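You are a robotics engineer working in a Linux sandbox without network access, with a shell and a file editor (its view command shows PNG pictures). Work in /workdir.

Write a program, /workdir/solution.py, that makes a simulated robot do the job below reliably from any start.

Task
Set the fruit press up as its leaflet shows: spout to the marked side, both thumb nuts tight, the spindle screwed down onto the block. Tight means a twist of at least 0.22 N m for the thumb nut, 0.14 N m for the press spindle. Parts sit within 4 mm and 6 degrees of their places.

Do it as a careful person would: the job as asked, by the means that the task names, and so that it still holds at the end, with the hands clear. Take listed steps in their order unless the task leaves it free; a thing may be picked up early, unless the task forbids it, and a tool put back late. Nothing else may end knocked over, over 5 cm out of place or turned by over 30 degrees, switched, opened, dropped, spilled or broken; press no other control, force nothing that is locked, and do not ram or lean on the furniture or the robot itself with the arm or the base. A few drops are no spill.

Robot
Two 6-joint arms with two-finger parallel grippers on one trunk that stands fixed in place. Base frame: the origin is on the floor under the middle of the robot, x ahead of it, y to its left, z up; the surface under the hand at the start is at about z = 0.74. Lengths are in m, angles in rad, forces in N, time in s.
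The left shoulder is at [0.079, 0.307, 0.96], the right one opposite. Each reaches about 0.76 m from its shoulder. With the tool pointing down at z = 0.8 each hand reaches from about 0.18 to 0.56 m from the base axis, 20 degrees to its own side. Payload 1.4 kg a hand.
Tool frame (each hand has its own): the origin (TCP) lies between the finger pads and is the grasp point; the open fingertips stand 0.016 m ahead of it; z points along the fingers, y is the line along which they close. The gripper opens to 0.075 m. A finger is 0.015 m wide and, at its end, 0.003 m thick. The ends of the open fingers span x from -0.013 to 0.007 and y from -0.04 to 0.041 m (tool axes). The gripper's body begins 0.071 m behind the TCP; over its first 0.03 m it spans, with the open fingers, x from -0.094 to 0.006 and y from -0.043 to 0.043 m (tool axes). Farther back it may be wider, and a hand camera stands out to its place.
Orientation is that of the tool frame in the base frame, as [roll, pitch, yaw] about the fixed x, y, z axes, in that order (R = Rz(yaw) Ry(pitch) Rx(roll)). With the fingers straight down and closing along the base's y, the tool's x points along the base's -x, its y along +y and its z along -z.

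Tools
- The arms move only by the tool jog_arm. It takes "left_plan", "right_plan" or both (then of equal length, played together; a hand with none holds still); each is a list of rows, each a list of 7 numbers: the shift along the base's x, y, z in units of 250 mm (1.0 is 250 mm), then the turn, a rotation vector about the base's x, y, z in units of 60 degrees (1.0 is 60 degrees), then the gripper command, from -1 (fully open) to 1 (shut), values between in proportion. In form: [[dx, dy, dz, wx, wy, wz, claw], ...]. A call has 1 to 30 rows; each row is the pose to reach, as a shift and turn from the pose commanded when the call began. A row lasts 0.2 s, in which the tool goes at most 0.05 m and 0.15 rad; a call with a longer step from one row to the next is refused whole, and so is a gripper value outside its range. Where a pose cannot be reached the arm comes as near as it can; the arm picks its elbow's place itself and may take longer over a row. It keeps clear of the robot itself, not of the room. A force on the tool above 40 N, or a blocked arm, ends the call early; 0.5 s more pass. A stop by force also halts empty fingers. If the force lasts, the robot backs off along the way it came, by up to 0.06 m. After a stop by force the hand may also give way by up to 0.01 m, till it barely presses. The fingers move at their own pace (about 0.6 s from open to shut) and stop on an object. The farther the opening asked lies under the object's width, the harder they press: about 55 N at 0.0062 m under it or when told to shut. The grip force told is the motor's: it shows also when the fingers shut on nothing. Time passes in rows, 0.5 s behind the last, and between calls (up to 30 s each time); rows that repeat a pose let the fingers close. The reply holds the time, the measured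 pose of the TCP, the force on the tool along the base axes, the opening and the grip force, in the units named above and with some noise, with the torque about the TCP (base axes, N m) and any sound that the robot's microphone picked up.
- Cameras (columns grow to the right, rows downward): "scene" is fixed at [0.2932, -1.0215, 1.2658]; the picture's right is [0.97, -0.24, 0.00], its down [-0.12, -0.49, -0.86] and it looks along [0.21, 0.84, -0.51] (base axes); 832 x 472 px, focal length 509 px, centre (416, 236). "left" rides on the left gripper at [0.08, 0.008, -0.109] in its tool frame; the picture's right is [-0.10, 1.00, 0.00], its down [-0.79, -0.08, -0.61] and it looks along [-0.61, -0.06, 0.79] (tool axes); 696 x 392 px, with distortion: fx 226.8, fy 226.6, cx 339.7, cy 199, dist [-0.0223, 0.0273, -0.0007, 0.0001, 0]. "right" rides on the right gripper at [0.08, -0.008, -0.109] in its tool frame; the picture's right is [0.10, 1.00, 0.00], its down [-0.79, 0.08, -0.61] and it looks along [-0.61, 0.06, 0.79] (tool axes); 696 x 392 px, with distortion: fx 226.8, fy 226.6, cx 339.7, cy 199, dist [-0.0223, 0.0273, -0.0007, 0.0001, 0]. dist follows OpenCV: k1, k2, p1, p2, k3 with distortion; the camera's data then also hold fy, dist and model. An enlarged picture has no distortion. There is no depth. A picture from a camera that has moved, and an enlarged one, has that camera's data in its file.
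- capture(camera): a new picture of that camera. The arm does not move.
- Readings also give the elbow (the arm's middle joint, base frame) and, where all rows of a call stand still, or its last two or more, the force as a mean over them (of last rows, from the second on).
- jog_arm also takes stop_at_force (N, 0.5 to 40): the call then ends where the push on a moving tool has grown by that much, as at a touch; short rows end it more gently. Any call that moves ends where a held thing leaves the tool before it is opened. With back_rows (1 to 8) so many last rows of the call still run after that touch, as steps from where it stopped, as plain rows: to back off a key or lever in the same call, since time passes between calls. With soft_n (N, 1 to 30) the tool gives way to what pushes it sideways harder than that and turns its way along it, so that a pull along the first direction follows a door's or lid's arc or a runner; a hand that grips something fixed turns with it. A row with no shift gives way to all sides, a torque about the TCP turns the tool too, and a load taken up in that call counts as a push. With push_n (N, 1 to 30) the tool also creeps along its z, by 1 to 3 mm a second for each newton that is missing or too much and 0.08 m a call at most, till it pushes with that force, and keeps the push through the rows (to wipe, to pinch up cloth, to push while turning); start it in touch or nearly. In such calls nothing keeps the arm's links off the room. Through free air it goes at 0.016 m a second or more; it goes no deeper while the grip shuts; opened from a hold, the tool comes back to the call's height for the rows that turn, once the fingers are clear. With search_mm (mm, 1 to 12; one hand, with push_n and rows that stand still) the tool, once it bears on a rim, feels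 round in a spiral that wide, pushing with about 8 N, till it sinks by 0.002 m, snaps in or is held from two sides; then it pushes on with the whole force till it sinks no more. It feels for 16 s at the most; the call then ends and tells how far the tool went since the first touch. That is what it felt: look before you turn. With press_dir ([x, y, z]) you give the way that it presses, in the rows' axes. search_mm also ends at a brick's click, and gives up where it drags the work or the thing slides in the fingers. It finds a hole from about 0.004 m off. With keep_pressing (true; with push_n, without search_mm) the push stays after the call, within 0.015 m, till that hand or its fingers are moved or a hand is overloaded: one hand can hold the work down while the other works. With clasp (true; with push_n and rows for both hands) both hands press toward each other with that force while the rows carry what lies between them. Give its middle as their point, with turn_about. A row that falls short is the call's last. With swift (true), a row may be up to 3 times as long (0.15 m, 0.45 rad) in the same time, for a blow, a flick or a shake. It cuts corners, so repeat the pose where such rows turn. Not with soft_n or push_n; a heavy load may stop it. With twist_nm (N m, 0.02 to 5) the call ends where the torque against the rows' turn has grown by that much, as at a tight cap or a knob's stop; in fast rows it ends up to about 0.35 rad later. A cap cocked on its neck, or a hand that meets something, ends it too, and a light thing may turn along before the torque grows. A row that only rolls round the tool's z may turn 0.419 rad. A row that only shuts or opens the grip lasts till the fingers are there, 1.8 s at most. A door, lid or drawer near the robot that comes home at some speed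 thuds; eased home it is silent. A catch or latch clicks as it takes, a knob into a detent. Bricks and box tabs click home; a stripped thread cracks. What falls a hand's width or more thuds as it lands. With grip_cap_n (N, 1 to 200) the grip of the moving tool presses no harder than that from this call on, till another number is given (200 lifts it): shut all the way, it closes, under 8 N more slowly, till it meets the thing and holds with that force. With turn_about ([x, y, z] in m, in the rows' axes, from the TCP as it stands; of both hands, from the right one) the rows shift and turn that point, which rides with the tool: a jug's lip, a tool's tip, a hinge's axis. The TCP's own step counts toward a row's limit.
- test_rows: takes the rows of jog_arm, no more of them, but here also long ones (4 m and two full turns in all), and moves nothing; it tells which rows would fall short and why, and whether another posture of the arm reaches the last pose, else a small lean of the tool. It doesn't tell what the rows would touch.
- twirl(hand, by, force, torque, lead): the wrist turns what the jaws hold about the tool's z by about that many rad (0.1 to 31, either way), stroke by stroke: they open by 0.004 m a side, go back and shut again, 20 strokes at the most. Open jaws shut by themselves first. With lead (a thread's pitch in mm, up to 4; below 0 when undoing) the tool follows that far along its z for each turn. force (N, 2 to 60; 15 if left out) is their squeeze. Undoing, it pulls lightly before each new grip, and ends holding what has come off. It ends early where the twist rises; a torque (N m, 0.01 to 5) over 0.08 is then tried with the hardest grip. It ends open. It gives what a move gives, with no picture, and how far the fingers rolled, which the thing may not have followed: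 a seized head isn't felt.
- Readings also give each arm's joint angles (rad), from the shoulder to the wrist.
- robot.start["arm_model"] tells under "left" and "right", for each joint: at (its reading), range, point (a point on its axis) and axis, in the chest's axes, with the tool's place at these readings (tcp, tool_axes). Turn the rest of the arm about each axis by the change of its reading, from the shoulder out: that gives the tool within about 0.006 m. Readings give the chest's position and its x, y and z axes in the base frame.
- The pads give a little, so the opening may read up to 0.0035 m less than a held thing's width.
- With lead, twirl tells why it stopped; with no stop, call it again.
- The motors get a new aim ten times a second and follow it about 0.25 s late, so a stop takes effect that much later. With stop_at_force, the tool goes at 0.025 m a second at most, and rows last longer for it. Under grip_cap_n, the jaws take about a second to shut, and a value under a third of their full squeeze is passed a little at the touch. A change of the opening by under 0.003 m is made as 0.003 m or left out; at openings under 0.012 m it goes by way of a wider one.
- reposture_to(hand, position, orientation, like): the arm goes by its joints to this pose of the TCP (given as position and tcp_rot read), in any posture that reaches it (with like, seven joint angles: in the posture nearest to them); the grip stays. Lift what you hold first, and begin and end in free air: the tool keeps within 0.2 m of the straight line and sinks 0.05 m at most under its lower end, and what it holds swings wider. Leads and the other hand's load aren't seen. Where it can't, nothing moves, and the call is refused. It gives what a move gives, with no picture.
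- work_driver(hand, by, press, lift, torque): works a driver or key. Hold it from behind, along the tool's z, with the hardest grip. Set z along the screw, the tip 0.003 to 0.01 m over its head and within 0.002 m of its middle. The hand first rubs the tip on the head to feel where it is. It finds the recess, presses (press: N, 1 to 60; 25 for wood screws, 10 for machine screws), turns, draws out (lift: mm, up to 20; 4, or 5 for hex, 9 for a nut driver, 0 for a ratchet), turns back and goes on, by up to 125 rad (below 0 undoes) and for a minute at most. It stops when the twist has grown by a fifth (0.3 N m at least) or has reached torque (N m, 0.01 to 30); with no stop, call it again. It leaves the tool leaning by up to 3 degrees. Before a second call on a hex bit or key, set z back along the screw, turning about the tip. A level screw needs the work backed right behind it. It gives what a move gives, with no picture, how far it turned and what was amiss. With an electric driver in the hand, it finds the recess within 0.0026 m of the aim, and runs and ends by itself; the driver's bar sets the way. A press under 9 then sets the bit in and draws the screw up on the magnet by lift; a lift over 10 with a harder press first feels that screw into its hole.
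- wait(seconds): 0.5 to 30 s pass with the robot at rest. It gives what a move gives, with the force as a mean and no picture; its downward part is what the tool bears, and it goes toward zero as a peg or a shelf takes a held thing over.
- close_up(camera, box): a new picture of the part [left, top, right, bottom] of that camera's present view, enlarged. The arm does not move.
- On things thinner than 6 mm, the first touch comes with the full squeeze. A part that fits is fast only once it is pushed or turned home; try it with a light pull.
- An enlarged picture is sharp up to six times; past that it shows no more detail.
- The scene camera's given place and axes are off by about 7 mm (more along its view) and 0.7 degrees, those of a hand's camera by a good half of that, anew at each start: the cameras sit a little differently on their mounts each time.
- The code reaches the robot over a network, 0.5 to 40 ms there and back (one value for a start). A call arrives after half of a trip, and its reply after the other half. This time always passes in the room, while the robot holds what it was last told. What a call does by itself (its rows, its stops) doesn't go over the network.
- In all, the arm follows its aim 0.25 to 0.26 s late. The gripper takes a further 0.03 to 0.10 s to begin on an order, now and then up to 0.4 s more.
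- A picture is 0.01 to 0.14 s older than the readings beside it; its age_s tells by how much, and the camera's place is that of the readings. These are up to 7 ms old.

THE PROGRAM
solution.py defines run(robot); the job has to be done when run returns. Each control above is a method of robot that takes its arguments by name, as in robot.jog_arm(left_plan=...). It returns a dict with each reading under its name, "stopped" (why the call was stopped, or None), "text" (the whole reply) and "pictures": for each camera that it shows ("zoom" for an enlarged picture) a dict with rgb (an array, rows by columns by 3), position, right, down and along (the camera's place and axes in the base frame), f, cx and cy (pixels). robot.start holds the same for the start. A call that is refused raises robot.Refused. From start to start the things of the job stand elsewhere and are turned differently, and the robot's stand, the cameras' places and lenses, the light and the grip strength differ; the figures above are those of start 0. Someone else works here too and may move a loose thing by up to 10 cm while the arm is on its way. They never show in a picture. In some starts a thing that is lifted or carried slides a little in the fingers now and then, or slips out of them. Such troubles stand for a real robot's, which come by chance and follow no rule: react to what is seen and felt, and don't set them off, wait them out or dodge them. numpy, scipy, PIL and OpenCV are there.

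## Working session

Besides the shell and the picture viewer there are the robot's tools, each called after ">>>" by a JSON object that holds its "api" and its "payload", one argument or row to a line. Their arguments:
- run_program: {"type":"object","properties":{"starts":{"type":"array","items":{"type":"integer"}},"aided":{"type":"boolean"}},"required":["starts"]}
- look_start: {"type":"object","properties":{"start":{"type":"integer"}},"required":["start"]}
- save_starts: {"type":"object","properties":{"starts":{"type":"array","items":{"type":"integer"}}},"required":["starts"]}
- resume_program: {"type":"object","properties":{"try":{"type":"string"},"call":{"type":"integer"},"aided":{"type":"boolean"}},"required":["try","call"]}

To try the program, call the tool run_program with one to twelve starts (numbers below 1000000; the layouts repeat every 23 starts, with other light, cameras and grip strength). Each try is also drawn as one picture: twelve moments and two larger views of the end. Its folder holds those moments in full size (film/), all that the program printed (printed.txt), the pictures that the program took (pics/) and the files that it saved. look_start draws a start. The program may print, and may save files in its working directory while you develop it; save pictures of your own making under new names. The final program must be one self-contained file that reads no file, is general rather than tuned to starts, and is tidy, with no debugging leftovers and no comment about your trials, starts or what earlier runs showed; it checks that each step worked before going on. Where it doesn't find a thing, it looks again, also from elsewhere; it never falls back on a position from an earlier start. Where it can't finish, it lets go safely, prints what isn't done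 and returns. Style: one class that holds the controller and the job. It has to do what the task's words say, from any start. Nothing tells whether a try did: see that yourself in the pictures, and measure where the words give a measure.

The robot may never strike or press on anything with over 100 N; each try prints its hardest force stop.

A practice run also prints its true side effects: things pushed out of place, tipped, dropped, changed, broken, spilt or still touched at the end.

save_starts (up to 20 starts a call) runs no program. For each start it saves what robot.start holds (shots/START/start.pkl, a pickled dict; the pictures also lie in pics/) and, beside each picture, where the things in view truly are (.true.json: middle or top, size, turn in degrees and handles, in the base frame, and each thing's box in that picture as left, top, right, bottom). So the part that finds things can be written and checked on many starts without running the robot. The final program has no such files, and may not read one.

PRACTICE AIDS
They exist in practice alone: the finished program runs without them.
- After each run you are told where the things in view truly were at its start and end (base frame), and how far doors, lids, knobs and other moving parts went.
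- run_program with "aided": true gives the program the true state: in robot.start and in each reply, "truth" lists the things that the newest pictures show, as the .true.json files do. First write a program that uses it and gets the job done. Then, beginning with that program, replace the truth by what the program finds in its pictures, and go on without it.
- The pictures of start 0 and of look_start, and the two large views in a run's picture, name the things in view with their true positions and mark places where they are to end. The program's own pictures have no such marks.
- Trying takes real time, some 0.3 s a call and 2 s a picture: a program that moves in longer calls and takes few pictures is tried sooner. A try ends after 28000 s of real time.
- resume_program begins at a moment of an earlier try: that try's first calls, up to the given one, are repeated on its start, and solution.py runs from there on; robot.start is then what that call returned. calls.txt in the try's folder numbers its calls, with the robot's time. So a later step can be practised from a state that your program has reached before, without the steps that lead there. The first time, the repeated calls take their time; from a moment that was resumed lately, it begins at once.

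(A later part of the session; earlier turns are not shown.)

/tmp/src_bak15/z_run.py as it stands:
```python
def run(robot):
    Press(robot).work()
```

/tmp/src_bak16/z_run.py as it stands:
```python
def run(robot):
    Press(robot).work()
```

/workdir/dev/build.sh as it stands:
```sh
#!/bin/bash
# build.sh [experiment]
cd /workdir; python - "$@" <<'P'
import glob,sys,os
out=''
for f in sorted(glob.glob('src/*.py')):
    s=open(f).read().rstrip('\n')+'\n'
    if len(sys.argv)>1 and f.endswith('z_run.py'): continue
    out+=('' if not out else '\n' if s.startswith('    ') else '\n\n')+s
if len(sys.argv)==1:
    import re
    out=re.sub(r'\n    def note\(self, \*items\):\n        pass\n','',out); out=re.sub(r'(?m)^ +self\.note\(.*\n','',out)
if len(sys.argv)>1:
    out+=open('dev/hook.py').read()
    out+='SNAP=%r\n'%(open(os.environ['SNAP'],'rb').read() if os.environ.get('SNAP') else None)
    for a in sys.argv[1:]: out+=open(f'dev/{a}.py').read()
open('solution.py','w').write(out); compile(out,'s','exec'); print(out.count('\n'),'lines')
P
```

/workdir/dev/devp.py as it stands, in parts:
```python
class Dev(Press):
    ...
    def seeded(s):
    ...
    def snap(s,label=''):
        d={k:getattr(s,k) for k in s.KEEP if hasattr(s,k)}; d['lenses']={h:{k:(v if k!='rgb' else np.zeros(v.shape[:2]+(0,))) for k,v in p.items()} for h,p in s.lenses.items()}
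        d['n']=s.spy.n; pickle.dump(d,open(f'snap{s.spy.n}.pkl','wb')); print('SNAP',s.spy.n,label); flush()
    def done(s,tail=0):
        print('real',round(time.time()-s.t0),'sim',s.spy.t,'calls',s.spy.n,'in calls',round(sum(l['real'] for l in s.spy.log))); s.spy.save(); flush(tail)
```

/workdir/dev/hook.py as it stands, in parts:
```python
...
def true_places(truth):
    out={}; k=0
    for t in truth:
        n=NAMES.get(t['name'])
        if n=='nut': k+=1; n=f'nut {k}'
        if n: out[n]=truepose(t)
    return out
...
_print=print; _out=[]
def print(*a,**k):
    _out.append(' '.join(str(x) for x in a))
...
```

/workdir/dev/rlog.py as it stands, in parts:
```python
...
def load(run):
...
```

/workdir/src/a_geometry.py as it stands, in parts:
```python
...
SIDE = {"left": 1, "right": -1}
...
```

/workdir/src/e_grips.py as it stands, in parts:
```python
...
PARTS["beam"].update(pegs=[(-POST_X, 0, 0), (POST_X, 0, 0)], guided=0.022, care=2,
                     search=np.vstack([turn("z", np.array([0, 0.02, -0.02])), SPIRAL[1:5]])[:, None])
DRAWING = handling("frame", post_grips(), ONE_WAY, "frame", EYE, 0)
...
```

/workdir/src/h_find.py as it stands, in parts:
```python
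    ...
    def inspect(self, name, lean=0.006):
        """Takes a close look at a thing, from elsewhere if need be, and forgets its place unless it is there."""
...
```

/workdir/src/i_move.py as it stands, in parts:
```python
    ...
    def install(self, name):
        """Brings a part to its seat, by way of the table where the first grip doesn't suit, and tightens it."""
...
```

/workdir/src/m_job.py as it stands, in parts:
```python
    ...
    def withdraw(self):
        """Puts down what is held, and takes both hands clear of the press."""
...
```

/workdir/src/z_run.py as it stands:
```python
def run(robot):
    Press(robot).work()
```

```bash
cd /workdir; grep -E "miss|caught|Trying|plan" runs/053_start1097/dev.txt | cut -c1-160 | head -90
```

```text
[485 0s] plan beam right cost 1.86 final tilt 50 heading 90 at 
[495 582s] miss beam [-0.7, 0.0, -11.6, -0.3, 0.1, -2.6] F [-0.9, -1.0, -4.7] vs true [2.7, -1.0, -0.4, 0.2, 0.4, -177.4]
[505 589s] miss beam [1.4, 0.2, 0.3, 0.2, -0.0, 0.0] F [3.7, 0.7, -3.8] vs true [0.6, -0.2, 0.7, -0.1, -0.3, -178.0]
[511 594s] miss beam [0.7, 0.1, -33.8, -0.0, -0.1, 0.0] F [1.2, 0.5, -2.8] vs true [0.3, -0.1, -0.2, -0.2, 0.0, -178.0]
[512 595s] miss beam [0.6, 0.7, -32.1, -0.0, -0.3, 0.1] F [-1.0, -0.6, -4.0] vs true [1.4, -0.7, 0.1, -0.5, 0.1, -178.1]
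[513 596s] miss beam [0.8, -0.4, -30.3, 0.0, -0.2, -0.2] F [1.8, 0.7, -1.6] vs true [1.2, 0.4, 0.3, -0.3, -0.1, -177.8]
[514 598s] miss beam [-0.4, -2.2, -29.7, -0.3, 0.4, -0.1] F [-1.3, -2.8, 0.7] vs true [0.4, 0.2, -1.3, 0.6, 0.5, -177.9]
[515 599s] miss beam [-2.1, -1.6, -28.8, -1.4, 1.2, -0.3] F [-0.8, -0.8, 2.7] vs true [1.1, -0.4, -2.2, 1.9, 2.2, -177.7]
[515 599s] caught 0.0288 0.022
[528 610s] miss beam [-2.7, -3.7, -10.8, 1.6, 0.5, 1.0] F [3.4, 0.5, -3.4] vs true [0.7, -0.3, -0.2, 0.7, -2.5, -177.8]
[541 619s] miss beam [0.6, -1.1, 0.7, -0.1, -0.1, -0.8] F [-1.3, -0.5, -4.7] vs true [1.4, 0.1, 0.3, -0.1, 0.2, -177.1]
[545 623s] miss beam [0.2, 0.7, -35.5, 0.2, 0.2, 0.1] F [1.5, 1.2, -4.5] vs true [0.8, -0.7, 1.5, 0.3, -0.3, -177.9]
[546 624s] miss beam [0.2, 0.7, -33.9, 0.2, 0.1, 0.2] F [1.3, -0.3, -3.6] vs true [1.8, -0.7, 0.9, 0.2, -0.2, -177.0]
[547 625s] miss beam [-0.7, -0.1, -31.2, -0.3, 0.4, 0.0] F [-1.6, -0.5, -3.5] vs true [1.7, -0.9, 0.2, 0.7, 0.4, -177.9]
[548 627s] miss beam [-0.7, -0.6, -30.5, -0.3, 0.6, -0.1] F [1.8, 1.0, 0.3] vs true [1.7, -0.4, -0.5, 0.9, 0.5, -177.8]
[548 627s] caught 0.0305 0.0135
[559 636s] miss beam [-2.4, -5.0, -10.9, 0.1, -0.5, -2.0] F [0.2, 0.6, -4.0] vs true [0.3, 0.0, 0.9, -0.7, -0.1, -177.1]
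[570 644s] miss beam [1.0, -0.1, 0.4, 0.0, 0.2, -0.0] F [0.7, 0.3, -4.6] vs true [1.0, 0.1, 0.6, 0.3, -0.1, -177.1]
[576 649s] miss beam [1.1, -0.1, -32.4, 0.3, -0.6, -0.5] F [-7.0, -2.4, -4.9] vs true [-0.1, 0.1, -0.6, -0.9, -0.5, -177.7]
[577 650s] miss beam [-1.9, -0.2, -31.1, 0.0, -0.0, -0.1] F [0.1, 0.3, -4.4] vs true [0.9, 0.2, 0.1, -0.0, -0.1, -177.1]
[578 651s] miss beam [-1.8, -0.7, -31.6, -0.5, 0.9, 0.1] F [7.0, 1.2, -0.1] vs true [0.8, 0.7, -0.4, 1.3, 0.7, -177.2]
[579 653s] miss beam [-0.7, -0.9, -30.6, -0.4, 0.9, -0.3] F [-6.2, -1.6, -4.5] vs true [-0.3, 0.9, -1.4, 1.3, 0.6, -176.9]
[580 654s] miss beam [-2.3, -1.9, -29.0, -1.2, 1.2, 0.1] F [2.2, 0.7, 3.6] vs true [0.3, 0.9, -2.0, 1.9, 1.7, -177.2]
[580 654s] caught 0.029 0.0223
[593 666s] miss beam [-1.1, -2.4, -9.2, 1.3, 0.1, 1.5] F [1.3, 0.6, -4.3] vs true [0.3, -0.3, 1.2, 0.1, -2.0, -177.5]
[604 674s] miss beam [-0.2, -0.3, -0.4, -0.6, -0.2, -0.4] F [-1.5, 0.0, -4.9] vs true [0.4, -0.4, 0.4, -0.4, 0.9, -177.6]
[605 675s] miss beam [-0.8, -0.0, -34.3, 0.0, -0.1, -0.2] F [2.3, 0.0, -4.1] vs true [0.0, 1.4, 0.3, -0.2, -0.1, -176.8]
[606 676s] miss beam [-0.6, -0.6, -32.4, -0.1, 0.1, -0.2] F [3.3, 0.2, -3.6] vs true [-0.2, 2.0, 1.4, 0.1, 0.1, -176.8]
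[607 677s] miss beam [-1.7, -1.0, -31.4, -0.6, 0.7, 0.2] F [2.5, -0.1, -2.5] vs true [-0.1, 1.3, 0.4, 1.1, 0.9, -177.2]
[608 679s] miss beam [-1.1, -1.5, -30.6, -0.7, 0.8, -0.1] F [0.8, 0.2, -1.5] vs true [-0.7, 1.8, -0.4, 1.3, 1.0, -176.9]
[608 679s] caught 0.0306 0.0112
[619 687s] miss beam [-5.8, -5.1, -11.2, 0.0, -0.1, 0.9] F [1.0, 0.9, -4.1] vs true [-0.2, -0.1, 1.2, -0.1, -0.0, -177.9]
[628 694s] miss beam [-0.2, 0.6, 0.9, 0.1, 0.1, -0.1] F [0.9, 0.0, -4.5] vs true [0.2, -0.8, 0.1, 0.1, -0.2, -176.9]
[629 695s] miss beam [-1.2, -0.2, -37.1, -0.2, 0.3, -0.2] F [3.6, 1.9, -2.4] vs true [1.2, -1.0, 1.1, 0.4, 0.3, -177.8]
[630 696s] miss beam [0.9, -0.1, -30.9, -0.1, -0.0, -0.1] F [2.2, 0.2, -3.2] vs true [0.1, -0.1, -0.1, -0.1, 0.1, -176.9]
[631 698s] miss beam [0.3, -0.1, -31.0, -0.2, -0.0, -0.1] F [2.0, 0.8, -3.1] vs true [0.7, -0.1, 0.0, -0.0, 0.2, -176.9]
[632 699s] miss beam [-0.6, -1.3, -30.4, -0.7, 0.2, -0.3] F [4.4, 0.6, 1.5] vs true [0.6, -0.8, 0.4, 0.4, 1.1, -177.7]
[632 699s] caught 0.0304 0.0113
[648 712s] miss beam [0.4, -7.8, -12.0, 0.9, -0.1, 0.6] F [-0.6, -0.7, -5.6] vs true [0.3, -0.6, -0.0, -0.1, -1.4, -177.6]
[659 722s] miss beam [0.9, -0.9, -1.0, -0.1, -0.1, -0.2] F [-1.0, -0.2, -4.6] vs true [0.9, -0.5, -0.0, -0.1, 0.1, -177.8]
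[663 726s] miss beam [0.2, -0.4, -35.3, 0.1, 0.0, -0.0] F [0.9, 0.0, -2.9] vs true [0.6, 0.0, 0.3, 0.0, -0.2, -178.0]
[664 727s] miss beam [0.3, -0.1, -31.5, 0.1, 0.0, -0.0] F [0.6, 1.3, -2.9] vs true [0.4, -0.2, 0.5, 0.0, -0.2, -178.0]
[665 728s] miss beam [-1.2, -0.9, -30.6, -0.3, 0.5, -0.0] F [0.4, 0.2, -1.8] vs true [0.9, -0.4, 0.6, 0.8, 0.4, -178.0]
[666 729s] miss beam [-1.1, -3.3, -28.4, -1.6, 0.7, -0.5] F [1.7, 0.8, -2.6] vs true [-0.1, 0.9, -0.6, 1.2, 2.5, -177.5]
[667 731s] miss beam [-1.0, -3.3, -27.4, -1.6, 0.9, -0.6] F [1.9, -0.3, 0.5] vs true [-1.2, 0.9, -1.6, 1.4, 2.5, -177.3]
[667 731s] caught 0.0274 0.0207
[680 741s] miss beam [-2.7, -1.2, -10.1, -0.8, -0.4, -0.7] F [1.0, 1.1, -3.2] vs true [0.3, -0.4, 0.1, -0.6, 1.2, -177.3]
[690 748s] miss beam [-1.5, 2.6, -0.7, 0.5, 0.3, 0.6] F [1.4, 0.0, -4.5] vs true [0.1, -0.3, 0.7, 0.4, -0.8, -177.6]
[702 755s] miss beam [0.7, -1.3, -1.2, -0.6, -0.2, -0.8] F [-1.6, -0.6, -4.2] vs true [0.9, -0.3, 0.2, -0.3, 1.0, -177.2]
[707 759s] miss beam [-0.4, 0.5, -37.4, -0.3, 0.2, 0.1] F [9.0, 1.8, -2.1] vs true [-0.0, -0.1, 2.4, 0.3, 0.4, -177.1]
[708 760s] miss beam [1.3, -0.2, -32.4, -0.2, 0.1, -0.2] F [-2.1, 0.0, -5.0] vs true [-0.8, 0.5, 0.4, 0.1, 0.2, -176.8]
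[709 762s] miss beam [0.6, 0.2, -32.4, -0.2, 0.2, -0.1] F [-1.1, -0.3, -4.1] vs true [0.0, 0.1, 1.4, 0.3, 0.3, -176.9]
[710 763s] miss beam [-2.3, -2.2, -30.9, -0.7, 0.9, -0.1] F [1.6, 0.6, 0.1] vs true [-0.2, 0.5, -0.1, 1.3, 1.0, -176.9]
[710 763s] caught 0.0309 0.0154
Trying again: the beam doesn't go in
[716 769s] plan beam right cost 1.82 final tilt 53 heading 88 at 
[724 774s] miss beam [-0.9, -2.5, -10.7, 0.8, 0.6, -1.1] F [2.1, 0.2, -4.1] vs true [2.9, 0.5, -0.3, 0.9, -1.2, -177.9]
[736 782s] miss beam [1.3, 1.2, -0.9, -0.3, -0.1, -0.5] F [-2.8, -0.6, -4.4] vs true [0.7, -0.2, 0.9, -0.1, 0.5, -177.5]
[743 788s] miss beam [0.9, 1.2, -36.2, 0.1, -0.1, 0.1] F [-4.7, -1.5, -5.7] vs true [0.1, -0.2, 1.2, -0.2, -0.2, -178.1]
[744 789s] miss beam [-0.7, -0.2, -35.7, -0.1, 0.4, 0.1] F [2.0, 0.5, -2.7] vs true [0.7, 1.2, 0.7, 0.7, 0.2, -178.1]
[745 791s] miss beam [-0.7, 0.5, -31.9, -0.3, 0.6, -0.1] F [4.2, 0.9, -1.8] vs true [0.7, -0.5, 0.9, 0.9, 0.4, -177.9]
[746 792s] miss beam [-0.4, -2.0, -31.2, -0.5, 0.8, -0.1] F [5.0, 0.9, -0.1] vs true [-0.6, 2.0, 0.2, 1.2, 0.7, -177.9]
[746 792s] caught 0.0312 0.0175
[757 802s] miss beam [-1.7, -4.2, -11.5, 0.3, -0.3, 1.4] F [-2.9, -0.9, -4.4] vs true [-0.3, -0.8, -0.5, -0.5, -0.4, -178.3]
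[767 810s] miss beam [-0.1, -0.5, -0.0, 0.1, 0.0, -0.2] F [-0.8, -0.5, -4.2] vs true [0.1, -0.5, 0.0, 0.1, -0.2, -177.6]
[768 811s] miss beam [-1.1, -0.8, -37.8, -0.2, 0.3, -0.2] F [1.8, 0.5, -3.5] vs true [0.1, -0.2, -0.2, 0.4, 0.2, -177.6]
[769 812s] miss beam [0.5, 0.2, -30.6, -0.1, 0.1, -0.0] F [1.2, 0.9, -2.8] vs true [0.5, -0.2, -0.4, 0.1, 0.2, -177.8]
[770 814s] miss beam [0.5, 0.1, -30.5, -0.1, 0.1, -0.1] F [0.1, 0.2, -3.7] vs true [0.5, -0.1, -0.5, 0.1, 0.2, -177.7]
[771 815s] miss beam [-0.4, -0.6, -28.9, -0.5, 0.3, -0.2] F [0.2, -0.3, -3.1] vs true [0.4, -0.4, -0.1, 0.5, 0.7, -177.6]
[772 816s] miss beam [0.1, -1.3, -14.3, -0.4, 0.4, -0.2] F [2.8, 0.0, -1.1] vs true [-0.1, 1.3, -0.7, 0.6, 0.5, -177.6]
[773 818s] miss beam [-0.4, 0.3, -11.1, -0.4, 0.4, -0.2] F [-1.1, -0.1, -3.9] vs true [0.4, -0.3, -0.9, 0.6, 0.5, -177.7]
[774 819s] miss beam [0.3, -0.2, 0.1, 0.2, -0.2, -0.2] F [2.0, 1.1, -2.8] vs true [-0.3, 1.2, -0.1, -0.3, -0.3, -177.6]
[774 819s] miss beam [0.3, -0.2, 0.1, 0.2, -0.2, -1.4] F [2.0, 1.1, -2.8] vs true [-0.3, 1.2, -0.1, -0.3, -0.3, -177.6]
```

```bash
cd /workdir; sed -i 's/np.array(\[0, 0.02, -0.02\])/np.array([0, 0.025, -0.025])/' src/e_grips.py; grep -n "0.025, -0.025" src/e_grips.py; cat runs/045_start1028/printed.txt; for r in 048 049 050 051; do echo $r; tail -3 runs/${r}_start1028/calls.txt; tail -15 runs/${r}_start1028/solution.py; cat runs/${r}_start1028/printed.txt | cut -c1-300| tail -8; done; sed -n 535,560p runs/045_start1028/calls.txt
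```

```text
115:                     search=np.vstack([turn("z", np.array([0, 0.025, -0.025])), SPIRAL[1:5]])[:, None])
Trying again: something holds the right hand up
Trying again: stopped in row 3 (right hand): the arm was blocked; the commanded pose is now the measured one
Trying again: something holds the right hand up
Trying again: something holds the right hand up
Trying again: something holds the right hand up
Trying again: stopped in row 4 (right hand): the arm was blocked; the commanded pose is now the measured one
Trying again: the beam is not where it was
Giving up: no hand can reach the beam. Not done: beam, nut 1, nut 2, spindle.
048
484 520.5 s close_up
485 520.5 s capture
486 520.5 s capture
def run(robot):
    s=robot.start
    print({k:v for k,v in s.items() if k.startswith('right_')})
    for c in ('left','right'):
        r=robot.capture(camera=c)
        for t in r.get('truth',[]):
            if t['name'] in('cross beam','press frame','juice pan'): print(c,{k:t[k] for k in('name','centre','yaw','tilt') if k in t})
{'right_position': [0.4948, -0.0012, 0.9682], 'right_tcp_rot': [-2.983, 0.906, -1.383], 'right_contact_force': [0.8, -0.3, -3.3], 'right_moment': [-0.06, 0.01, -0.02], 'right_grip_width': 0.0358, 'right_grasp_force': 50.0, 'right_joint angles': [0.426, 0.661, 0.0, 1.148, 0.831, 0.77, -1.04], 'right_
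left {'name': 'juice pan', 'centre': [0.479, 0.0, 0.777], 'yaw': -90.0, 'tilt': 0}
left {'name': 'cross beam', 'centre': [0.494, -0.001, 0.945], 'yaw': 92.0, 'tilt': 1}
left {'name': 'press frame', 'centre': [0.495, 0.0, 0.833], 'yaw': -90.0, 'tilt': 0}
right {'name': 'juice pan', 'centre': [0.479, 0.0, 0.777], 'yaw': -90.0, 'tilt': 0}
right {'name': 'cross beam', 'centre': [0.494, -0.001, 0.945], 'yaw': 92.0, 'tilt': 1}
right {'name': 'press frame', 'centre': [0.495, 0.0, 0.833], 'yaw': -90.0, 'tilt': 0}
049
491 525.9 s jog_arm
492 525.9 s capture
493 525.9 s capture
def run(robot):
    s=robot.start
    print({k:v for k,v in s.items() if k.startswith('right_')})
    for c in ('left','right'):
        r=robot.capture(camera=c)
        for t in r.get('truth',[]):
            if t['name'] in('cross beam','press frame','juice pan'): print(c,{k:t[k] for k in('name','centre','yaw','tilt') if k in t})
{'right_position': [0.4962, -0.0015, 0.9686], 'right_tcp_rot': [-2.955, 0.904, -1.354], 'right_contact_force': [0.6, -0.7, -4.1], 'right_moment': [-0.05, -0.06, -0.07], 'right_grip_width': 0.0358, 'right_grasp_force': 49.9, 'right_joint angles': [0.424, 0.656, 0.0, 1.155, 0.819, 0.771, -1.052], 'rig
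left {'name': 'juice pan', 'centre': [0.479, 0.0, 0.777], 'yaw': -90.0, 'tilt': 0}
left {'name': 'cross beam', 'centre': [0.495, -0.001, 0.945], 'yaw': 92.0, 'tilt': 1}
left {'name': 'press frame', 'centre': [0.495, 0.0, 0.833], 'yaw': -90.0, 'tilt': 0}
right {'name': 'juice pan', 'centre': [0.479, 0.0, 0.777], 'yaw': -90.0, 'tilt': 0}
right {'name': 'cross beam', 'centre': [0.495, -0.001, 0.945], 'yaw': 92.0, 'tilt': 1}
right {'name': 'press frame', 'centre': [0.495, 0.0, 0.833], 'yaw': -90.0, 'tilt': 0}
050
496 531.9 s jog_arm
497 531.9 s capture
498 532.0 s capture
def run(robot):
    s=robot.start
    print({k:v for k,v in s.items() if k.startswith('right_')})
    for c in ('left','right'):
        r=robot.capture(camera=c)
        for t in r.get('truth',[]):
            if t['name'] in('cross beam','press frame','juice pan'): print(c,{k:t[k] for k in('name','centre','yaw','tilt') if k in t})
{'right_position': [0.4955, 0.0004, 0.9583], 'right_tcp_rot': [-2.932, 0.897, -1.345], 'right_contact_force': [-1.9, -1.0, 0.6], 'right_moment': [-0.37, 0.05, 0.06], 'right_grip_width': 0.0358, 'right_grasp_force': 49.9, 'right_joint angles': [0.431, 0.639, 0.0, 1.227, 0.742, 0.787, -1.038], 'right_
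left {'name': 'juice pan', 'centre': [0.479, 0.0, 0.777], 'yaw': -90.0, 'tilt': 0}
left {'name': 'cross beam', 'centre': [0.496, 0.0, 0.937], 'yaw': 92.0, 'tilt': 2}
left {'name': 'press frame', 'centre': [0.495, 0.0, 0.833], 'yaw': -90.0, 'tilt': 0}
right {'name': 'juice pan', 'centre': [0.479, 0.0, 0.777], 'yaw': -90.0, 'tilt': 0}
right {'name': 'cross beam', 'centre': [0.496, 0.0, 0.937], 'yaw': 92.0, 'tilt': 2}
right {'name': 'press frame', 'centre': [0.495, 0.0, 0.833], 'yaw': -90.0, 'tilt': 0}
051
508 546.2 s jog_arm
509 546.3 s capture
510 546.3 s capture
def run(robot):
    s=robot.start
    print({k:v for k,v in s.items() if k.startswith('right_')})
    for c in ('left','right'):
        r=robot.capture(camera=c)
        for t in r.get('truth',[]):
            if t['name'] in('cross beam','press frame','juice pan'): print(c,{k:t[k] for k in('name','centre','yaw','tilt') if k in t})
{'right_position': [0.495, 0.0022, 0.96], 'right_tcp_rot': [-2.941, 0.915, -1.338], 'right_contact_force': [1.1, -0.6, -0.8], 'right_moment': [0.29, -0.04, -0.07], 'right_grip_width': 0.0358, 'right_grasp_force': 49.9, 'right_joint angles': [0.429, 0.649, 0.0, 1.21, 0.756, 0.764, -1.044], 'right_elb
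left {'name': 'juice pan', 'centre': [0.479, 0.0, 0.777], 'yaw': -90.0, 'tilt': 0}
left {'name': 'cross beam', 'centre': [0.496, 0.002, 0.938], 'yaw': 92.0, 'tilt': 1}
left {'name': 'press frame', 'centre': [0.495, 0.0, 0.833], 'yaw': -90.0, 'tilt': 0}
right {'name': 'juice pan', 'centre': [0.479, 0.0, 0.777], 'yaw': -90.0, 'tilt': 0}
right {'name': 'cross beam', 'centre': [0.496, 0.002, 0.938], 'yaw': 92.0, 'tilt': 1}
right {'name': 'press frame', 'centre': [0.495, 0.0, 0.833], 'yaw': -90.0, 'tilt': 0}
535 571.7 s jog_arm
536 572.8 s jog_arm
537 574.1 s jog_arm
538 575.5 s jog_arm
539 576.8 s jog_arm
540 578.1 s jog_arm
541 579.3 s jog_arm
542 581.2 s jog_arm
543 581.2 s close_up
544 581.3 s close_up
545 581.5 s close_up
546 581.6 s close_up
547 586.2 s jog_arm
548 586.2 s close_up
549 586.3 s close_up
550 591.4 s jog_arm
551 593.1 s jog_arm
552 593.2 s close_up
553 594.8 s jog_arm
554 594.8 s close_up
555 596.4 s jog_arm
556 597.1 s jog_arm
557 597.9 s jog_arm
558 598.6 s jog_arm
559 599.7 s jog_arm
560 601.5 s jog_arm
```

```bash
cd /workdir/dev; cat > e22.py <<'E'
def run(robot):
    p=Dev(robot)
    try:
        for c in ('left','right','scene'):
            r=p.robot.capture(camera=c)
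            if c=='scene': tr=r['truth']
            for t in r['truth']:
                if t['name']=='cross beam': print('truth',c,t['centre'],t['yaw'],t['tilt'])
        allt={}
        for c in ('scene','left','right'):
            for t in p.robot.capture(camera=c)['truth']: allt[(t['name'],tuple(np.round(t['centre'],2)))]=t
        p.spy.truth=list(allt.values())
        p.places=true_places(p.spy.truth); p.bench=p.places['frame']; p.fence=(.22,-1)
        for h in SIDE: p.gape[h]=p.reading[h+'_grip_width']
        p.seeded(); p.fence=(.5,-1)
        print('places',list(p.places))
        ok=p.inspect('beam',0.15); print('inspect',ok,p.places.get('beam'))
        p.install('beam'); print('DONE')
    except Exception: print(traceback.format_exc())
    finally:
        for l in _out:
            if any(k in l for k in('truth','places','inspect','miss','caught','plan','Trying','text','stopped','Trace','DONE','took','seated','hold')): _print(l[:150] if l[:5]!='Trace' else l[-400:])
        p.withdraw(); p.done(1)
E
cd ..; dev/build.sh devp e22; python - <<'E'
import json,glob
print(sorted(glob.glob('/workdir/runs/045_start1028/pics/000*')))
E
```

```text
2155 lines
['/workdir/runs/045_start1028/pics/000_left.json', '/workdir/runs/045_start1028/pics/000_left.png', '/workdir/runs/045_start1028/pics/000_right.json', '/workdir/runs/045_start1028/pics/000_right.png', '/workdir/runs/045_start1028/pics/000_scene.json', '/workdir/runs/045_start1028/pics/000_scene.png']
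```

```bash
cd /workdir/dev; python - <<'E'
import json,pickle,numpy as np
d=dict(n=547,lenses={h:dict(json.load(open(f'/workdir/runs/045_start1028/pics/000_{h}.json')),rgb=np.zeros((392,696,0))) for h in('left','right')})
pickle.dump(d,open('/tmp/snap.pkl','wb'))
E
cd ..; SNAP=/tmp/snap.pkl dev/build.sh devp e22
```

```text
2155 lines
```

>>> {"api": "resume_program", "payload": {
  "try": "045_start1028",
  "call": 547,
  "aided": true
}}

```text
start 1028: the program ran to its end; ended at 862 s after 243 calls; force stops 0; side effects: none; picture: runs/054_start1028/film.png
truly, at the start (base frame, m): juice pan middle [0.425, 0.205, 0.751], turned -89.0 degrees; slatted press basket middle [0.495, -0.198, 0.782], turned -85.0 degrees; pressing plate middle [0.282, 0.375, 0.754], turned -29.0 degrees; packing block middle [0.511, 0.434, 0.756], turned 114.0 degrees; cross beam middle [0.642, -0.358, 0.751], turned -4.0 degrees; thumb nut middle [0.365, -0.279, 0.793], turned -108.0 degrees; thumb nut middle [0.349, -0.327, 0.793], turned -108.0 degrees; press spindle middle [0.604, -0.18, 0.748], turned -180.0 degrees; spindle rest middle [0.348, -0.331, 0.761], turned -108.0 degrees; press frame middle [0.495, 0.0, 0.833], turned -90.0 degrees
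truly, at the end (base frame, m): juice pan middle [0.479, 0.0, 0.777], turned -90.0 degrees; slatted press basket middle [0.495, 0.0, 0.812], turned -97.0 degrees; pressing plate middle [0.494, 0.002, 0.846], turned -147.0 degrees; packing block middle [0.494, 0.002, 0.86], turned 52.0 degrees; cross beam middle [0.494, 0.0, 0.907], turned 90.0 degrees; thumb nut middle [0.365, -0.279, 0.793], turned -108.0 degrees; thumb nut middle [0.349, -0.327, 0.793], turned -108.0 degrees; press spindle middle [0.604, -0.18, 0.748], turned -180.0 degrees; spindle rest middle [0.348, -0.331, 0.761], turned -108.0 degrees
1.1, 0.0, -0.0, -0.2, 0.2]
[712 786s] miss beam [-0.8, 2.5, -27.4, 1.5, 0.5, 0.5] F [3.8, -0.2, -0.5] vs true [-1.2, -1.5, -0.6, -1.5, -0.5, -0.1]
[713 788s] miss beam [-0.8, 2.8, -26.2, 1.9, 0.7, 0.4] F [1.2, 2.1, 1.2] vs true [-1.2, -1.8, -0.8, -1.9, -0.7, 0.1]
[713 788s] caught 0.0262 0.019
[726 801s] miss beam [-2.5, 1.8, -12.3, 0.2, 0.2, -2.8] F [1.3, -0.8, -4.3] vs true [-0.5, 0.2, 0.3, -0.2, -0.2, 0.3]
[737 808s] miss beam [-0.1, 0.5, 1.6, 1.0, -1.2, 0.5] F [0.6, -0.7, -2.7] vs true [0.1, 0.5, 0.4, -1.0, 1.2, 0.0]
[743 814s] miss beam [0.3, 1.0, -36.6, 0.2, 0.2, 0.1] F [2.4, 0.4, -3.4] vs true [-0.3, -1.0, 0.6, -0.2, -0.2, -0.5]
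[744 815s] miss beam [1.7, 0.6, -31.5, 0.1, 0.0, 0.3] F [3.0, -0.2, -2.7] vs true [-0.7, -1.6, 0.5, -0.1, -0.0, -0.7]
[745 816s] miss beam [0.6, 0.1, -31.5, 0.1, 0.2, 0.3] F [-4.0, 0.4, -5.1] vs true [-0.6, -1.1, 0.5, -0.1, -0.2, -0.8]
[746 817s] miss beam [-0.2, 1.3, -30.6, 0.2, 0.5, 0.2] F [9.3, -0.2, 1.1] vs true [-0.8, -1.3, -0.4, -0.2, -0.5, -0.6]
[746 817s] caught 0.0306 0.0121
[759 828s] miss beam [-2.5, -1.9, -12.2, -1.1, 0.8, 0.8] F [-0.9, -0.2, -5.1] vs true [0.3, -0.4, 0.2, 1.1, -0.9, 0.2]
[770 836s] miss beam [0.5, 0.4, -1.2, -0.3, -0.4, -0.3] F [-2.4, 0.4, -4.5] vs true [-0.7, -0.7, 1.2, 0.3, 0.4, 0.3]
[771 837s] miss beam [-0.1, -0.1, -37.6, -0.2, -0.0, 0.3] F [-0.2, -0.6, -2.7] vs true [-0.1, -0.2, 1.6, 0.2, 0.0, -0.3]
[772 838s] miss beam [-0.6, -0.2, -28.8, -0.1, -0.0, 0.2] F [2.8, -0.6, -3.4] vs true [-0.6, -0.2, 0.8, 0.1, 0.0, -0.2]
[773 839s] miss beam [-0.1, -0.1, -27.2, 0.2, -0.3, -0.1] F [4.0, 0.0, -3.2] vs true [-0.1, -0.2, 1.2, -0.2, 0.3, 0.1]
[774 840s] miss beam [0.1, 0.3, -25.1, 0.1, -0.0, 0.1] F [1.6, -0.3, -2.9] vs true [-0.4, -0.7, 2.1, -0.1, 0.0, -0.1]
[775 842s] miss beam [0.1, 0.8, -15.7, 0.2, 0.2, 0.1] F [1.3, -0.6, -2.6] vs true [-0.4, -1.1, 0.7, -0.2, -0.2, -0.1]
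[776 843s] miss beam [-0.2, -0.1, -8.2, 0.2, 0.3, 0.0] F [3.5, 0.1, -2.8] vs true [-0.1, -1.2, 0.2, -0.2, -0.3, -0.0]
[777 845s] miss beam [0.1, -0.0, -5.1, 0.1, 0.4, -0.0] F [0.5, -0.5, -3.1] vs true [-0.4, -1.3, 0.1, -0.1, -0.4, 0.0]
[778 846s] miss beam [0.3, -0.0, -0.9, 0.1, 0.2, -0.0] F [-2.8, 0.1, -3.5] vs true [-0.5, -1.3, 0.9, -0.1, -0.2, 0.0]
[778 846s] miss beam [1.5, 1.3, -0.9, 0.1, 0.2, -0.0] F [-2.8, 0.1, -3.5] vs true [-0.5, -1.3, 0.9, -0.1, -0.2, 0.0]
[788 854s] seated beam ([-1.1, 0.3, 0.7, -0.0, -0.1, -0.0], 'vs true [-0.1, 0.3, 0.7, -0.0, -0.1, -0.0]', 'z', 0.1567)
DONE
real 386 sim 861.7 calls 790 in calls 363
```

```bash
cd /workdir; grep -vE "bearing|lead |sight" runs/054_start1028/dev.txt | cut -c1-170 | head -120
```

```text
truth left [0.497, 0.001, 0.928] 92.0 7
truth right [0.497, 0.001, 0.928] 92.0 7
truth scene [0.497, 0.001, 0.928] 92.0 7
fingers 0.885716496712485
fingers 0.49357780963454684
frame [-6.6, 2.5, 0.0, 0.0, 0.0, -0.1]
places ['pan', 'basket', 'plate', 'block', 'beam', 'nut 1', 'nut 2', 'spindle', 'frame', 'rest', 'leaflet']
[608 692s] look left beam 0.77 [3.1, 8.3, -1.9, -7.4, -1.6, -0.1] vs true [3.1, 8.3, -1.9, -7.4, -1.7, -0.1]
inspect True [[-0.0301 -0.9991 -0.0285  0.4935]
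 [ 0.9912 -0.0335  0.1283  0.0117]
 [-0.1291 -0.0244  0.9913  0.9151]
 [ 0.      0.      0.      1.    ]]
[608 692s] plan beam left cost 2.53 final tilt 57 heading -88 at [0.    0.    0.012]
[610 697s] look left beam 0.8 [12.0, 8.6, -2.1, -0.6, 1.1, -0.4] vs true [15.1, 16.8, -4.0, -7.9, -0.5, -0.4]
[612 698s] look left beam 0.76 [-1.3, -1.9, -0.4, -0.1, -0.4, -0.4] vs true [13.8, 14.9, -4.3, -8.1, -0.8, -0.9]
[620 706s] took left beam 0.0358
[624 711s] hold left beam 0.82 [-0.2, 1.5, -3.7, 3.1, 0.7, -0.2] 
[624 711s] plan beam left cost 1.85 final tilt 52 heading -90 at 
[627 714s] hold left beam 0.81 [0.0, -0.0, -0.1, 0.0, 0.0, 0.0] 
[629 714s] gauge left beam 0.8 [-0.1, 0.0, -0.0, 0.0, 0.0, -0.0] vs true [13.7, 17.0, -2.7, -0.2, -0.4, -0.4]
[632 717s] gauge right beam 0.78 [-5.5, -2.4, -1.3, 0.8, 6.7, -2.2] vs true [8.3, 14.6, -3.0, 0.6, 6.3, -2.5]
[632 717s] miss beam [1.7, 1.1, -11.5, -0.6, -2.7, 1.3] F [0.0, -0.5, -2.8] vs true [12.3, 15.9, -3.5, 0.6, 2.7, -1.3]
[637 721s] gauge left beam 0.79 [0.7, 1.2, 1.4, -0.5, -2.9, 0.6] vs true [14.2, 17.0, -2.2, -0.5, -3.0, -1.3]
[639 721s] gauge right beam 0.6 [-5.1, -1.6, 2.6, -0.4, -4.5, -2.3] vs true [8.5, 14.2, -1.0, -0.4, -4.6, -4.1]
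[642 725s] gauge right beam 0.42 [-11.4, -6.6, 1.1, 2.7, -0.6, -0.8] vs true [2.2, 9.3, -2.5, 2.6, -0.7, -2.6]
[642 725s] miss beam [2.6, 0.3, -1.1, 0.4, 3.6, 1.4] F [1.9, -0.1, -3.7] vs true [11.4, 15.7, -1.9, -0.4, -3.6, -3.4]
[648 730s] gauge left beam 0.7 [-0.1, 0.6, -5.5, 2.1, -0.4, 0.0] vs true [11.1, 18.3, -7.4, 1.9, 0.0, -2.8]
[650 730s] gauge right beam 0.41 [-8.3, -4.9, -2.1, 3.4, -0.6, -0.3] vs true [2.9, 12.8, -4.1, 3.1, -0.2, -3.1]
[653 734s] gauge right beam 0.56 [-4.0, -3.1, -4.2, -3.9, -1.1, -1.6] vs true [7.3, 13.6, -6.1, -4.1, -0.8, -4.5]
[653 734s] miss beam [1.8, 2.2, 5.3, 0.7, 0.6, -1.1] F [-0.1, 0.1, -3.7] vs true [9.2, 13.7, -7.3, -0.7, -0.6, -1.9]
[658 737s] gauge left beam 0.76 [1.8, 3.2, 5.1, 0.2, 1.0, -0.9] vs true [10.4, 17.3, -1.7, 0.1, 1.0, -2.9]
[660 737s] gauge right beam 0.54 [-2.4, -4.8, 2.2, -1.4, -0.2, -0.7] vs true [6.1, 9.4, -4.6, -1.5, -0.1, -2.8]
[663 742s] gauge right beam 0.58 [-10.0, -7.5, 6.5, 2.1, -0.9, 1.6] vs true [-1.5, 6.6, -1.3, 2.1, -0.8, -0.4]
[663 742s] miss beam [8.0, 8.0, -6.9, -0.8, -0.1, -1.3] F [-2.7, 0.5, -5.1] vs true [0.0, 6.0, -1.1, 0.8, 0.1, -0.7]
[671 749s] miss beam [-1.2, 0.7, -40.4, 0.2, 0.5, -0.1] F [0.9, -0.4, -2.4] vs true [-0.8, 5.3, -0.6, -0.2, -0.5, -0.9]
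[672 751s] miss beam [0.1, 0.5, -33.9, 0.0, 0.1, -0.1] F [2.1, 0.7, -3.5] vs true [-1.1, 4.5, -1.1, -0.0, -0.1, -0.9]
[673 752s] miss beam [-1.9, -0.5, -29.9, 0.3, 0.4, -0.1] F [-6.5, 1.3, -4.9] vs true [-0.1, 6.5, -1.1, -0.3, -0.4, -0.9]
[674 753s] miss beam [-1.2, 2.3, -29.5, 0.6, 0.8, 0.3] F [3.2, -1.0, -0.1] vs true [-0.8, 4.7, -1.5, -0.5, -0.8, -1.3]
[674 753s] caught 0.0295 0.0158
[685 763s] gauge left beam 0.66 [3.3, -1.5, -8.0, 2.7, -1.9, -2.9] vs true [3.1, 4.8, -7.4, 2.4, -2.0, -4.1]
[687 763s] gauge right beam 0.77 [0.4, -7.8, 1.2, 0.6, 0.4, 1.2] vs true [0.2, -1.4, 1.8, 0.3, 0.2, -0.0]
[690 767s] gauge right beam 0.83 [1.0, -6.3, -0.6, 0.9, 0.2, 1.3] vs true [0.8, 0.1, 0.0, 0.6, 0.1, 0.1]
[690 767s] miss beam [-2.2, 7.3, -13.1, -0.7, 0.5, 0.6] F [2.1, -1.1, -2.7] vs true [0.2, -0.3, 1.1, 0.7, -0.5, -0.1]
[696 772s] gauge left beam 0.61 [1.4, 2.2, -10.2, 1.8, -0.9, -0.6] vs true [3.1, 3.6, -8.4, 1.7, -0.9, -0.1]
[698 772s] gauge right beam 0.8 [-1.2, -0.8, -1.3, -0.3, 0.2, -0.0] vs true [0.5, 0.6, -0.6, -0.4, 0.2, 0.4]
[701 775s] gauge right beam 0.83 [-2.1, -0.3, 0.1, -0.3, 0.8, -0.1] vs true [-0.4, 1.1, 0.8, -0.5, 0.8, 0.3]
[701 775s] miss beam [1.1, 0.8, 0.4, 0.0, -0.0, 0.0] F [2.2, -2.2, -3.5] vs true [-0.1, 0.2, 0.6, -0.0, 0.0, 0.4]
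[709 782s] miss beam [-0.1, -0.4, -36.7, 0.1, -0.0, -0.1] F [-0.5, -0.4, -4.1] vs true [-0.9, -0.6, -0.3, -0.1, 0.0, -0.5]
[710 784s] miss beam [0.6, 0.6, -33.0, -0.1, -0.0, 0.2] F [2.1, -0.3, -3.3] vs true [-0.6, -1.6, -0.0, 0.1, 0.0, 0.3]
[711 785s] miss beam [-0.2, 0.1, -30.0, 0.0, 0.2, 0.2] F [1.7, -0.5, -2.0] vs true [-0.8, -1.1, 0.0, -0.0, -0.2, 0.2]
[712 786s] miss beam [-0.8, 2.5, -27.4, 1.5, 0.5, 0.5] F [3.8, -0.2, -0.5] vs true [-1.2, -1.5, -0.6, -1.5, -0.5, -0.1]
[713 788s] miss beam [-0.8, 2.8, -26.2, 1.9, 0.7, 0.4] F [1.2, 2.1, 1.2] vs true [-1.2, -1.8, -0.8, -1.9, -0.7, 0.1]
[713 788s] caught 0.0262 0.019
[721 796s] gauge left beam 0.63 [1.9, 1.0, -9.4, 1.7, -0.7, -0.3] vs true [1.1, 1.6, -9.2, 1.5, -0.9, 0.1]
[723 796s] gauge right beam 0.82 [-0.1, 0.3, -0.5, -0.5, 0.5, 0.0] vs true [-0.9, 0.9, -0.2, -0.6, 0.3, 0.4]
[726 801s] gauge right beam 0.84 [0.5, 0.1, 0.1, -0.7, 0.2, -1.3] vs true [-0.3, 0.7, 0.3, -0.8, -0.0, -0.9]
[726 801s] miss beam [-2.5, 1.8, -12.3, 0.2, 0.2, -2.8] F [1.3, -0.8, -4.3] vs true [-0.5, 0.2, 0.3, -0.2, -0.2, 0.3]
[732 805s] gauge left beam 0.64 [2.6, -0.8, -3.6, -1.6, 1.8, -2.4] vs true [3.0, 0.6, -1.9, -1.9, 1.8, -1.9]
[734 805s] gauge right beam 0.88 [-0.3, -0.9, -1.1, -0.4, 0.6, -1.0] vs true [0.1, 0.5, 0.6, -0.7, 0.6, -0.5]
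[737 808s] gauge right beam 0.77 [-0.7, -0.1, -2.4, -0.2, 1.6, -0.0] vs true [-0.3, 1.4, -0.7, -0.5, 1.5, 0.5]
[737 808s] miss beam [-0.1, 0.5, 1.6, 1.0, -1.2, 0.5] F [0.6, -0.7, -2.7] vs true [0.1, 0.5, 0.4, -1.0, 1.2, 0.0]
[743 814s] miss beam [0.3, 1.0, -36.6, 0.2, 0.2, 0.1] F [2.4, 0.4, -3.4] vs true [-0.3, -1.0, 0.6, -0.2, -0.2, -0.5]
[744 815s] miss beam [1.7, 0.6, -31.5, 0.1, 0.0, 0.3] F [3.0, -0.2, -2.7] vs true [-0.7, -1.6, 0.5, -0.1, -0.0, -0.7]
[745 816s] miss beam [0.6, 0.1, -31.5, 0.1, 0.2, 0.3] F [-4.0, 0.4, -5.1] vs true [-0.6, -1.1, 0.5, -0.1, -0.2, -0.8]
[746 817s] miss beam [-0.2, 1.3, -30.6, 0.2, 0.5, 0.2] F [9.3, -0.2, 1.1] vs true [-0.8, -1.3, -0.4, -0.2, -0.5, -0.6]
[746 817s] caught 0.0306 0.0121
[754 825s] gauge left beam 0.62 [2.0, 0.8, -8.0, 2.1, -2.3, -0.7] vs true [2.1, 0.1, -8.2, 2.2, -2.2, -1.1]
[756 825s] gauge right beam 0.78 [0.1, 1.4, -0.8, 0.8, 0.4, 0.8] vs true [0.2, 0.8, -1.1, 0.9, 0.5, 0.4]
[759 828s] gauge right beam 0.84 [1.0, 0.7, 0.5, 0.6, -0.7, -0.5] vs true [1.1, 0.1, 0.2, 0.7, -0.6, -0.9]
[759 828s] miss beam [-2.5, -1.9, -12.2, -1.1, 0.8, 0.8] F [-0.9, -0.2, -5.1] vs true [0.3, -0.4, 0.2, 1.1, -0.9, 0.2]
[765 832s] gauge left beam 0.69 [2.4, -0.2, 9.3, 2.7, 1.5, -1.4] vs true [2.2, -1.1, 10.2, 2.6, 1.3, -1.2]
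[767 832s] gauge right beam 0.85 [0.5, 0.8, -0.2, -0.3, 0.0, -1.0] vs true [0.2, -0.0, 0.7, -0.5, -0.2, -0.8]
[770 836s] gauge right beam 0.82 [-0.3, 1.4, -1.0, -0.4, 1.4, 0.1] vs true [-0.6, 0.6, -0.1, -0.5, 1.2, 0.3]
[770 836s] miss beam [0.5, 0.4, -1.2, -0.3, -0.4, -0.3] F [-2.4, 0.4, -4.5] vs true [-0.7, -0.7, 1.2, 0.3, 0.4, 0.3]
[771 837s] miss beam [-0.1, -0.1, -37.6, -0.2, -0.0, 0.3] F [-0.2, -0.6, -2.7] vs true [-0.1, -0.2, 1.6, 0.2, 0.0, -0.3]
[772 838s] miss beam [-0.6, -0.2, -28.8, -0.1, -0.0, 0.2] F [2.8, -0.6, -3.4] vs true [-0.6, -0.2, 0.8, 0.1, 0.0, -0.2]
[773 839s] miss beam [-0.1, -0.1, -27.2, 0.2, -0.3, -0.1] F [4.0, 0.0, -3.2] vs true [-0.1, -0.2, 1.2, -0.2, 0.3, 0.1]
[774 840s] miss beam [0.1, 0.3, -25.1, 0.1, -0.0, 0.1] F [1.6, -0.3, -2.9] vs true [-0.4, -0.7, 2.1, -0.1, 0.0, -0.1]
[775 842s] miss beam [0.1, 0.8, -15.7, 0.2, 0.2, 0.1] F [1.3, -0.6, -2.6] vs true [-0.4, -1.1, 0.7, -0.2, -0.2, -0.1]
[776 843s] miss beam [-0.2, -0.1, -8.2, 0.2, 0.3, 0.0] F [3.5, 0.1, -2.8] vs true [-0.1, -1.2, 0.2, -0.2, -0.3, -0.0]
[777 845s] miss beam [0.1, -0.0, -5.1, 0.1, 0.4, -0.0] F [0.5, -0.5, -3.1] vs true [-0.4, -1.3, 0.1, -0.1, -0.4, 0.0]
[778 846s] miss beam [0.3, -0.0, -0.9, 0.1, 0.2, -0.0] F [-2.8, 0.1, -3.5] vs true [-0.5, -1.3, 0.9, -0.1, -0.2, 0.0]
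[778 846s] miss beam [1.5, 1.3, -0.9, 0.1, 0.2, -0.0] F [-2.8, 0.1, -3.5] vs true [-0.5, -1.3, 0.9, -0.1, -0.2, 0.0]
[783 850s] gauge left beam 0.39 [3.7, -0.5, -3.6, 0.5, 0.0, -0.8] vs true [3.2, -1.1, -4.2, 0.9, -0.2, -0.7]
[785 850s] gauge right beam 0.9 [0.5, 1.7, 0.5, -0.5, 0.6, -0.2] vs true [0.0, 1.1, -0.0, -0.2, 0.4, -0.0]
[788 854s] gauge right beam 0.88 [1.8, 0.9, 0.4, -0.3, -0.3, -0.1] vs true [1.3, 0.3, -0.1, 0.1, -0.6, 0.0]
[788 854s] seated beam ([-1.1, 0.3, 0.7, -0.0, -0.1, -0.0], 'vs true [-0.1, 0.3, 0.7, -0.0, -0.1, -0.0]', 'z', 0.1567)
DONE
real 386 sim 861.7 calls 790 in calls 363
```

```bash
cd /workdir; rm -rf /tmp/src_bak17; cp -r src /tmp/src_bak17; dev/build.sh; awk 'length>120' solution.py | wc -l; grep -n "note(" solution.py | wc -l; python -m pyflakes solution.py 2>/dev/null; cp solution.py /tmp/solution_055.py; ls runs | sed 's/.*start//' | sort -n | uniq | tr '\n' ' '; df -h /workdir | tail -1
```

```text
2022 lines
0
0
0 1 2 3 4 5 6 7 8 9 10 11 12 13 14 15 16 17 18 19 20 21 22 23 24 25 26 27 28 29 30 31 32 33 34 35 36 37 38 39 40 41 42 46 47 49 50 51 52 53 54 55 56 57 58 59 60 61 62 63 64 65 69 70 71 72 73 74 75 76 77 78 79 80 81 82 83 84 85 86 87 88 92 93 94 95 96 97 98 99 102 104 105 107 116 119 128 138 139 140 141 144 146 147 149 150 152 155 157 164 169 171 176 177 178 179 180 201 203 1012 1013 1014 1015 1016 1017 1018 1019 1020 1021 1022 1023 1024 1025 1026 1027 1028 1029 1030 1031 1051 1074 1097 /dev/vda        252G   33G   49G  40% /
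```

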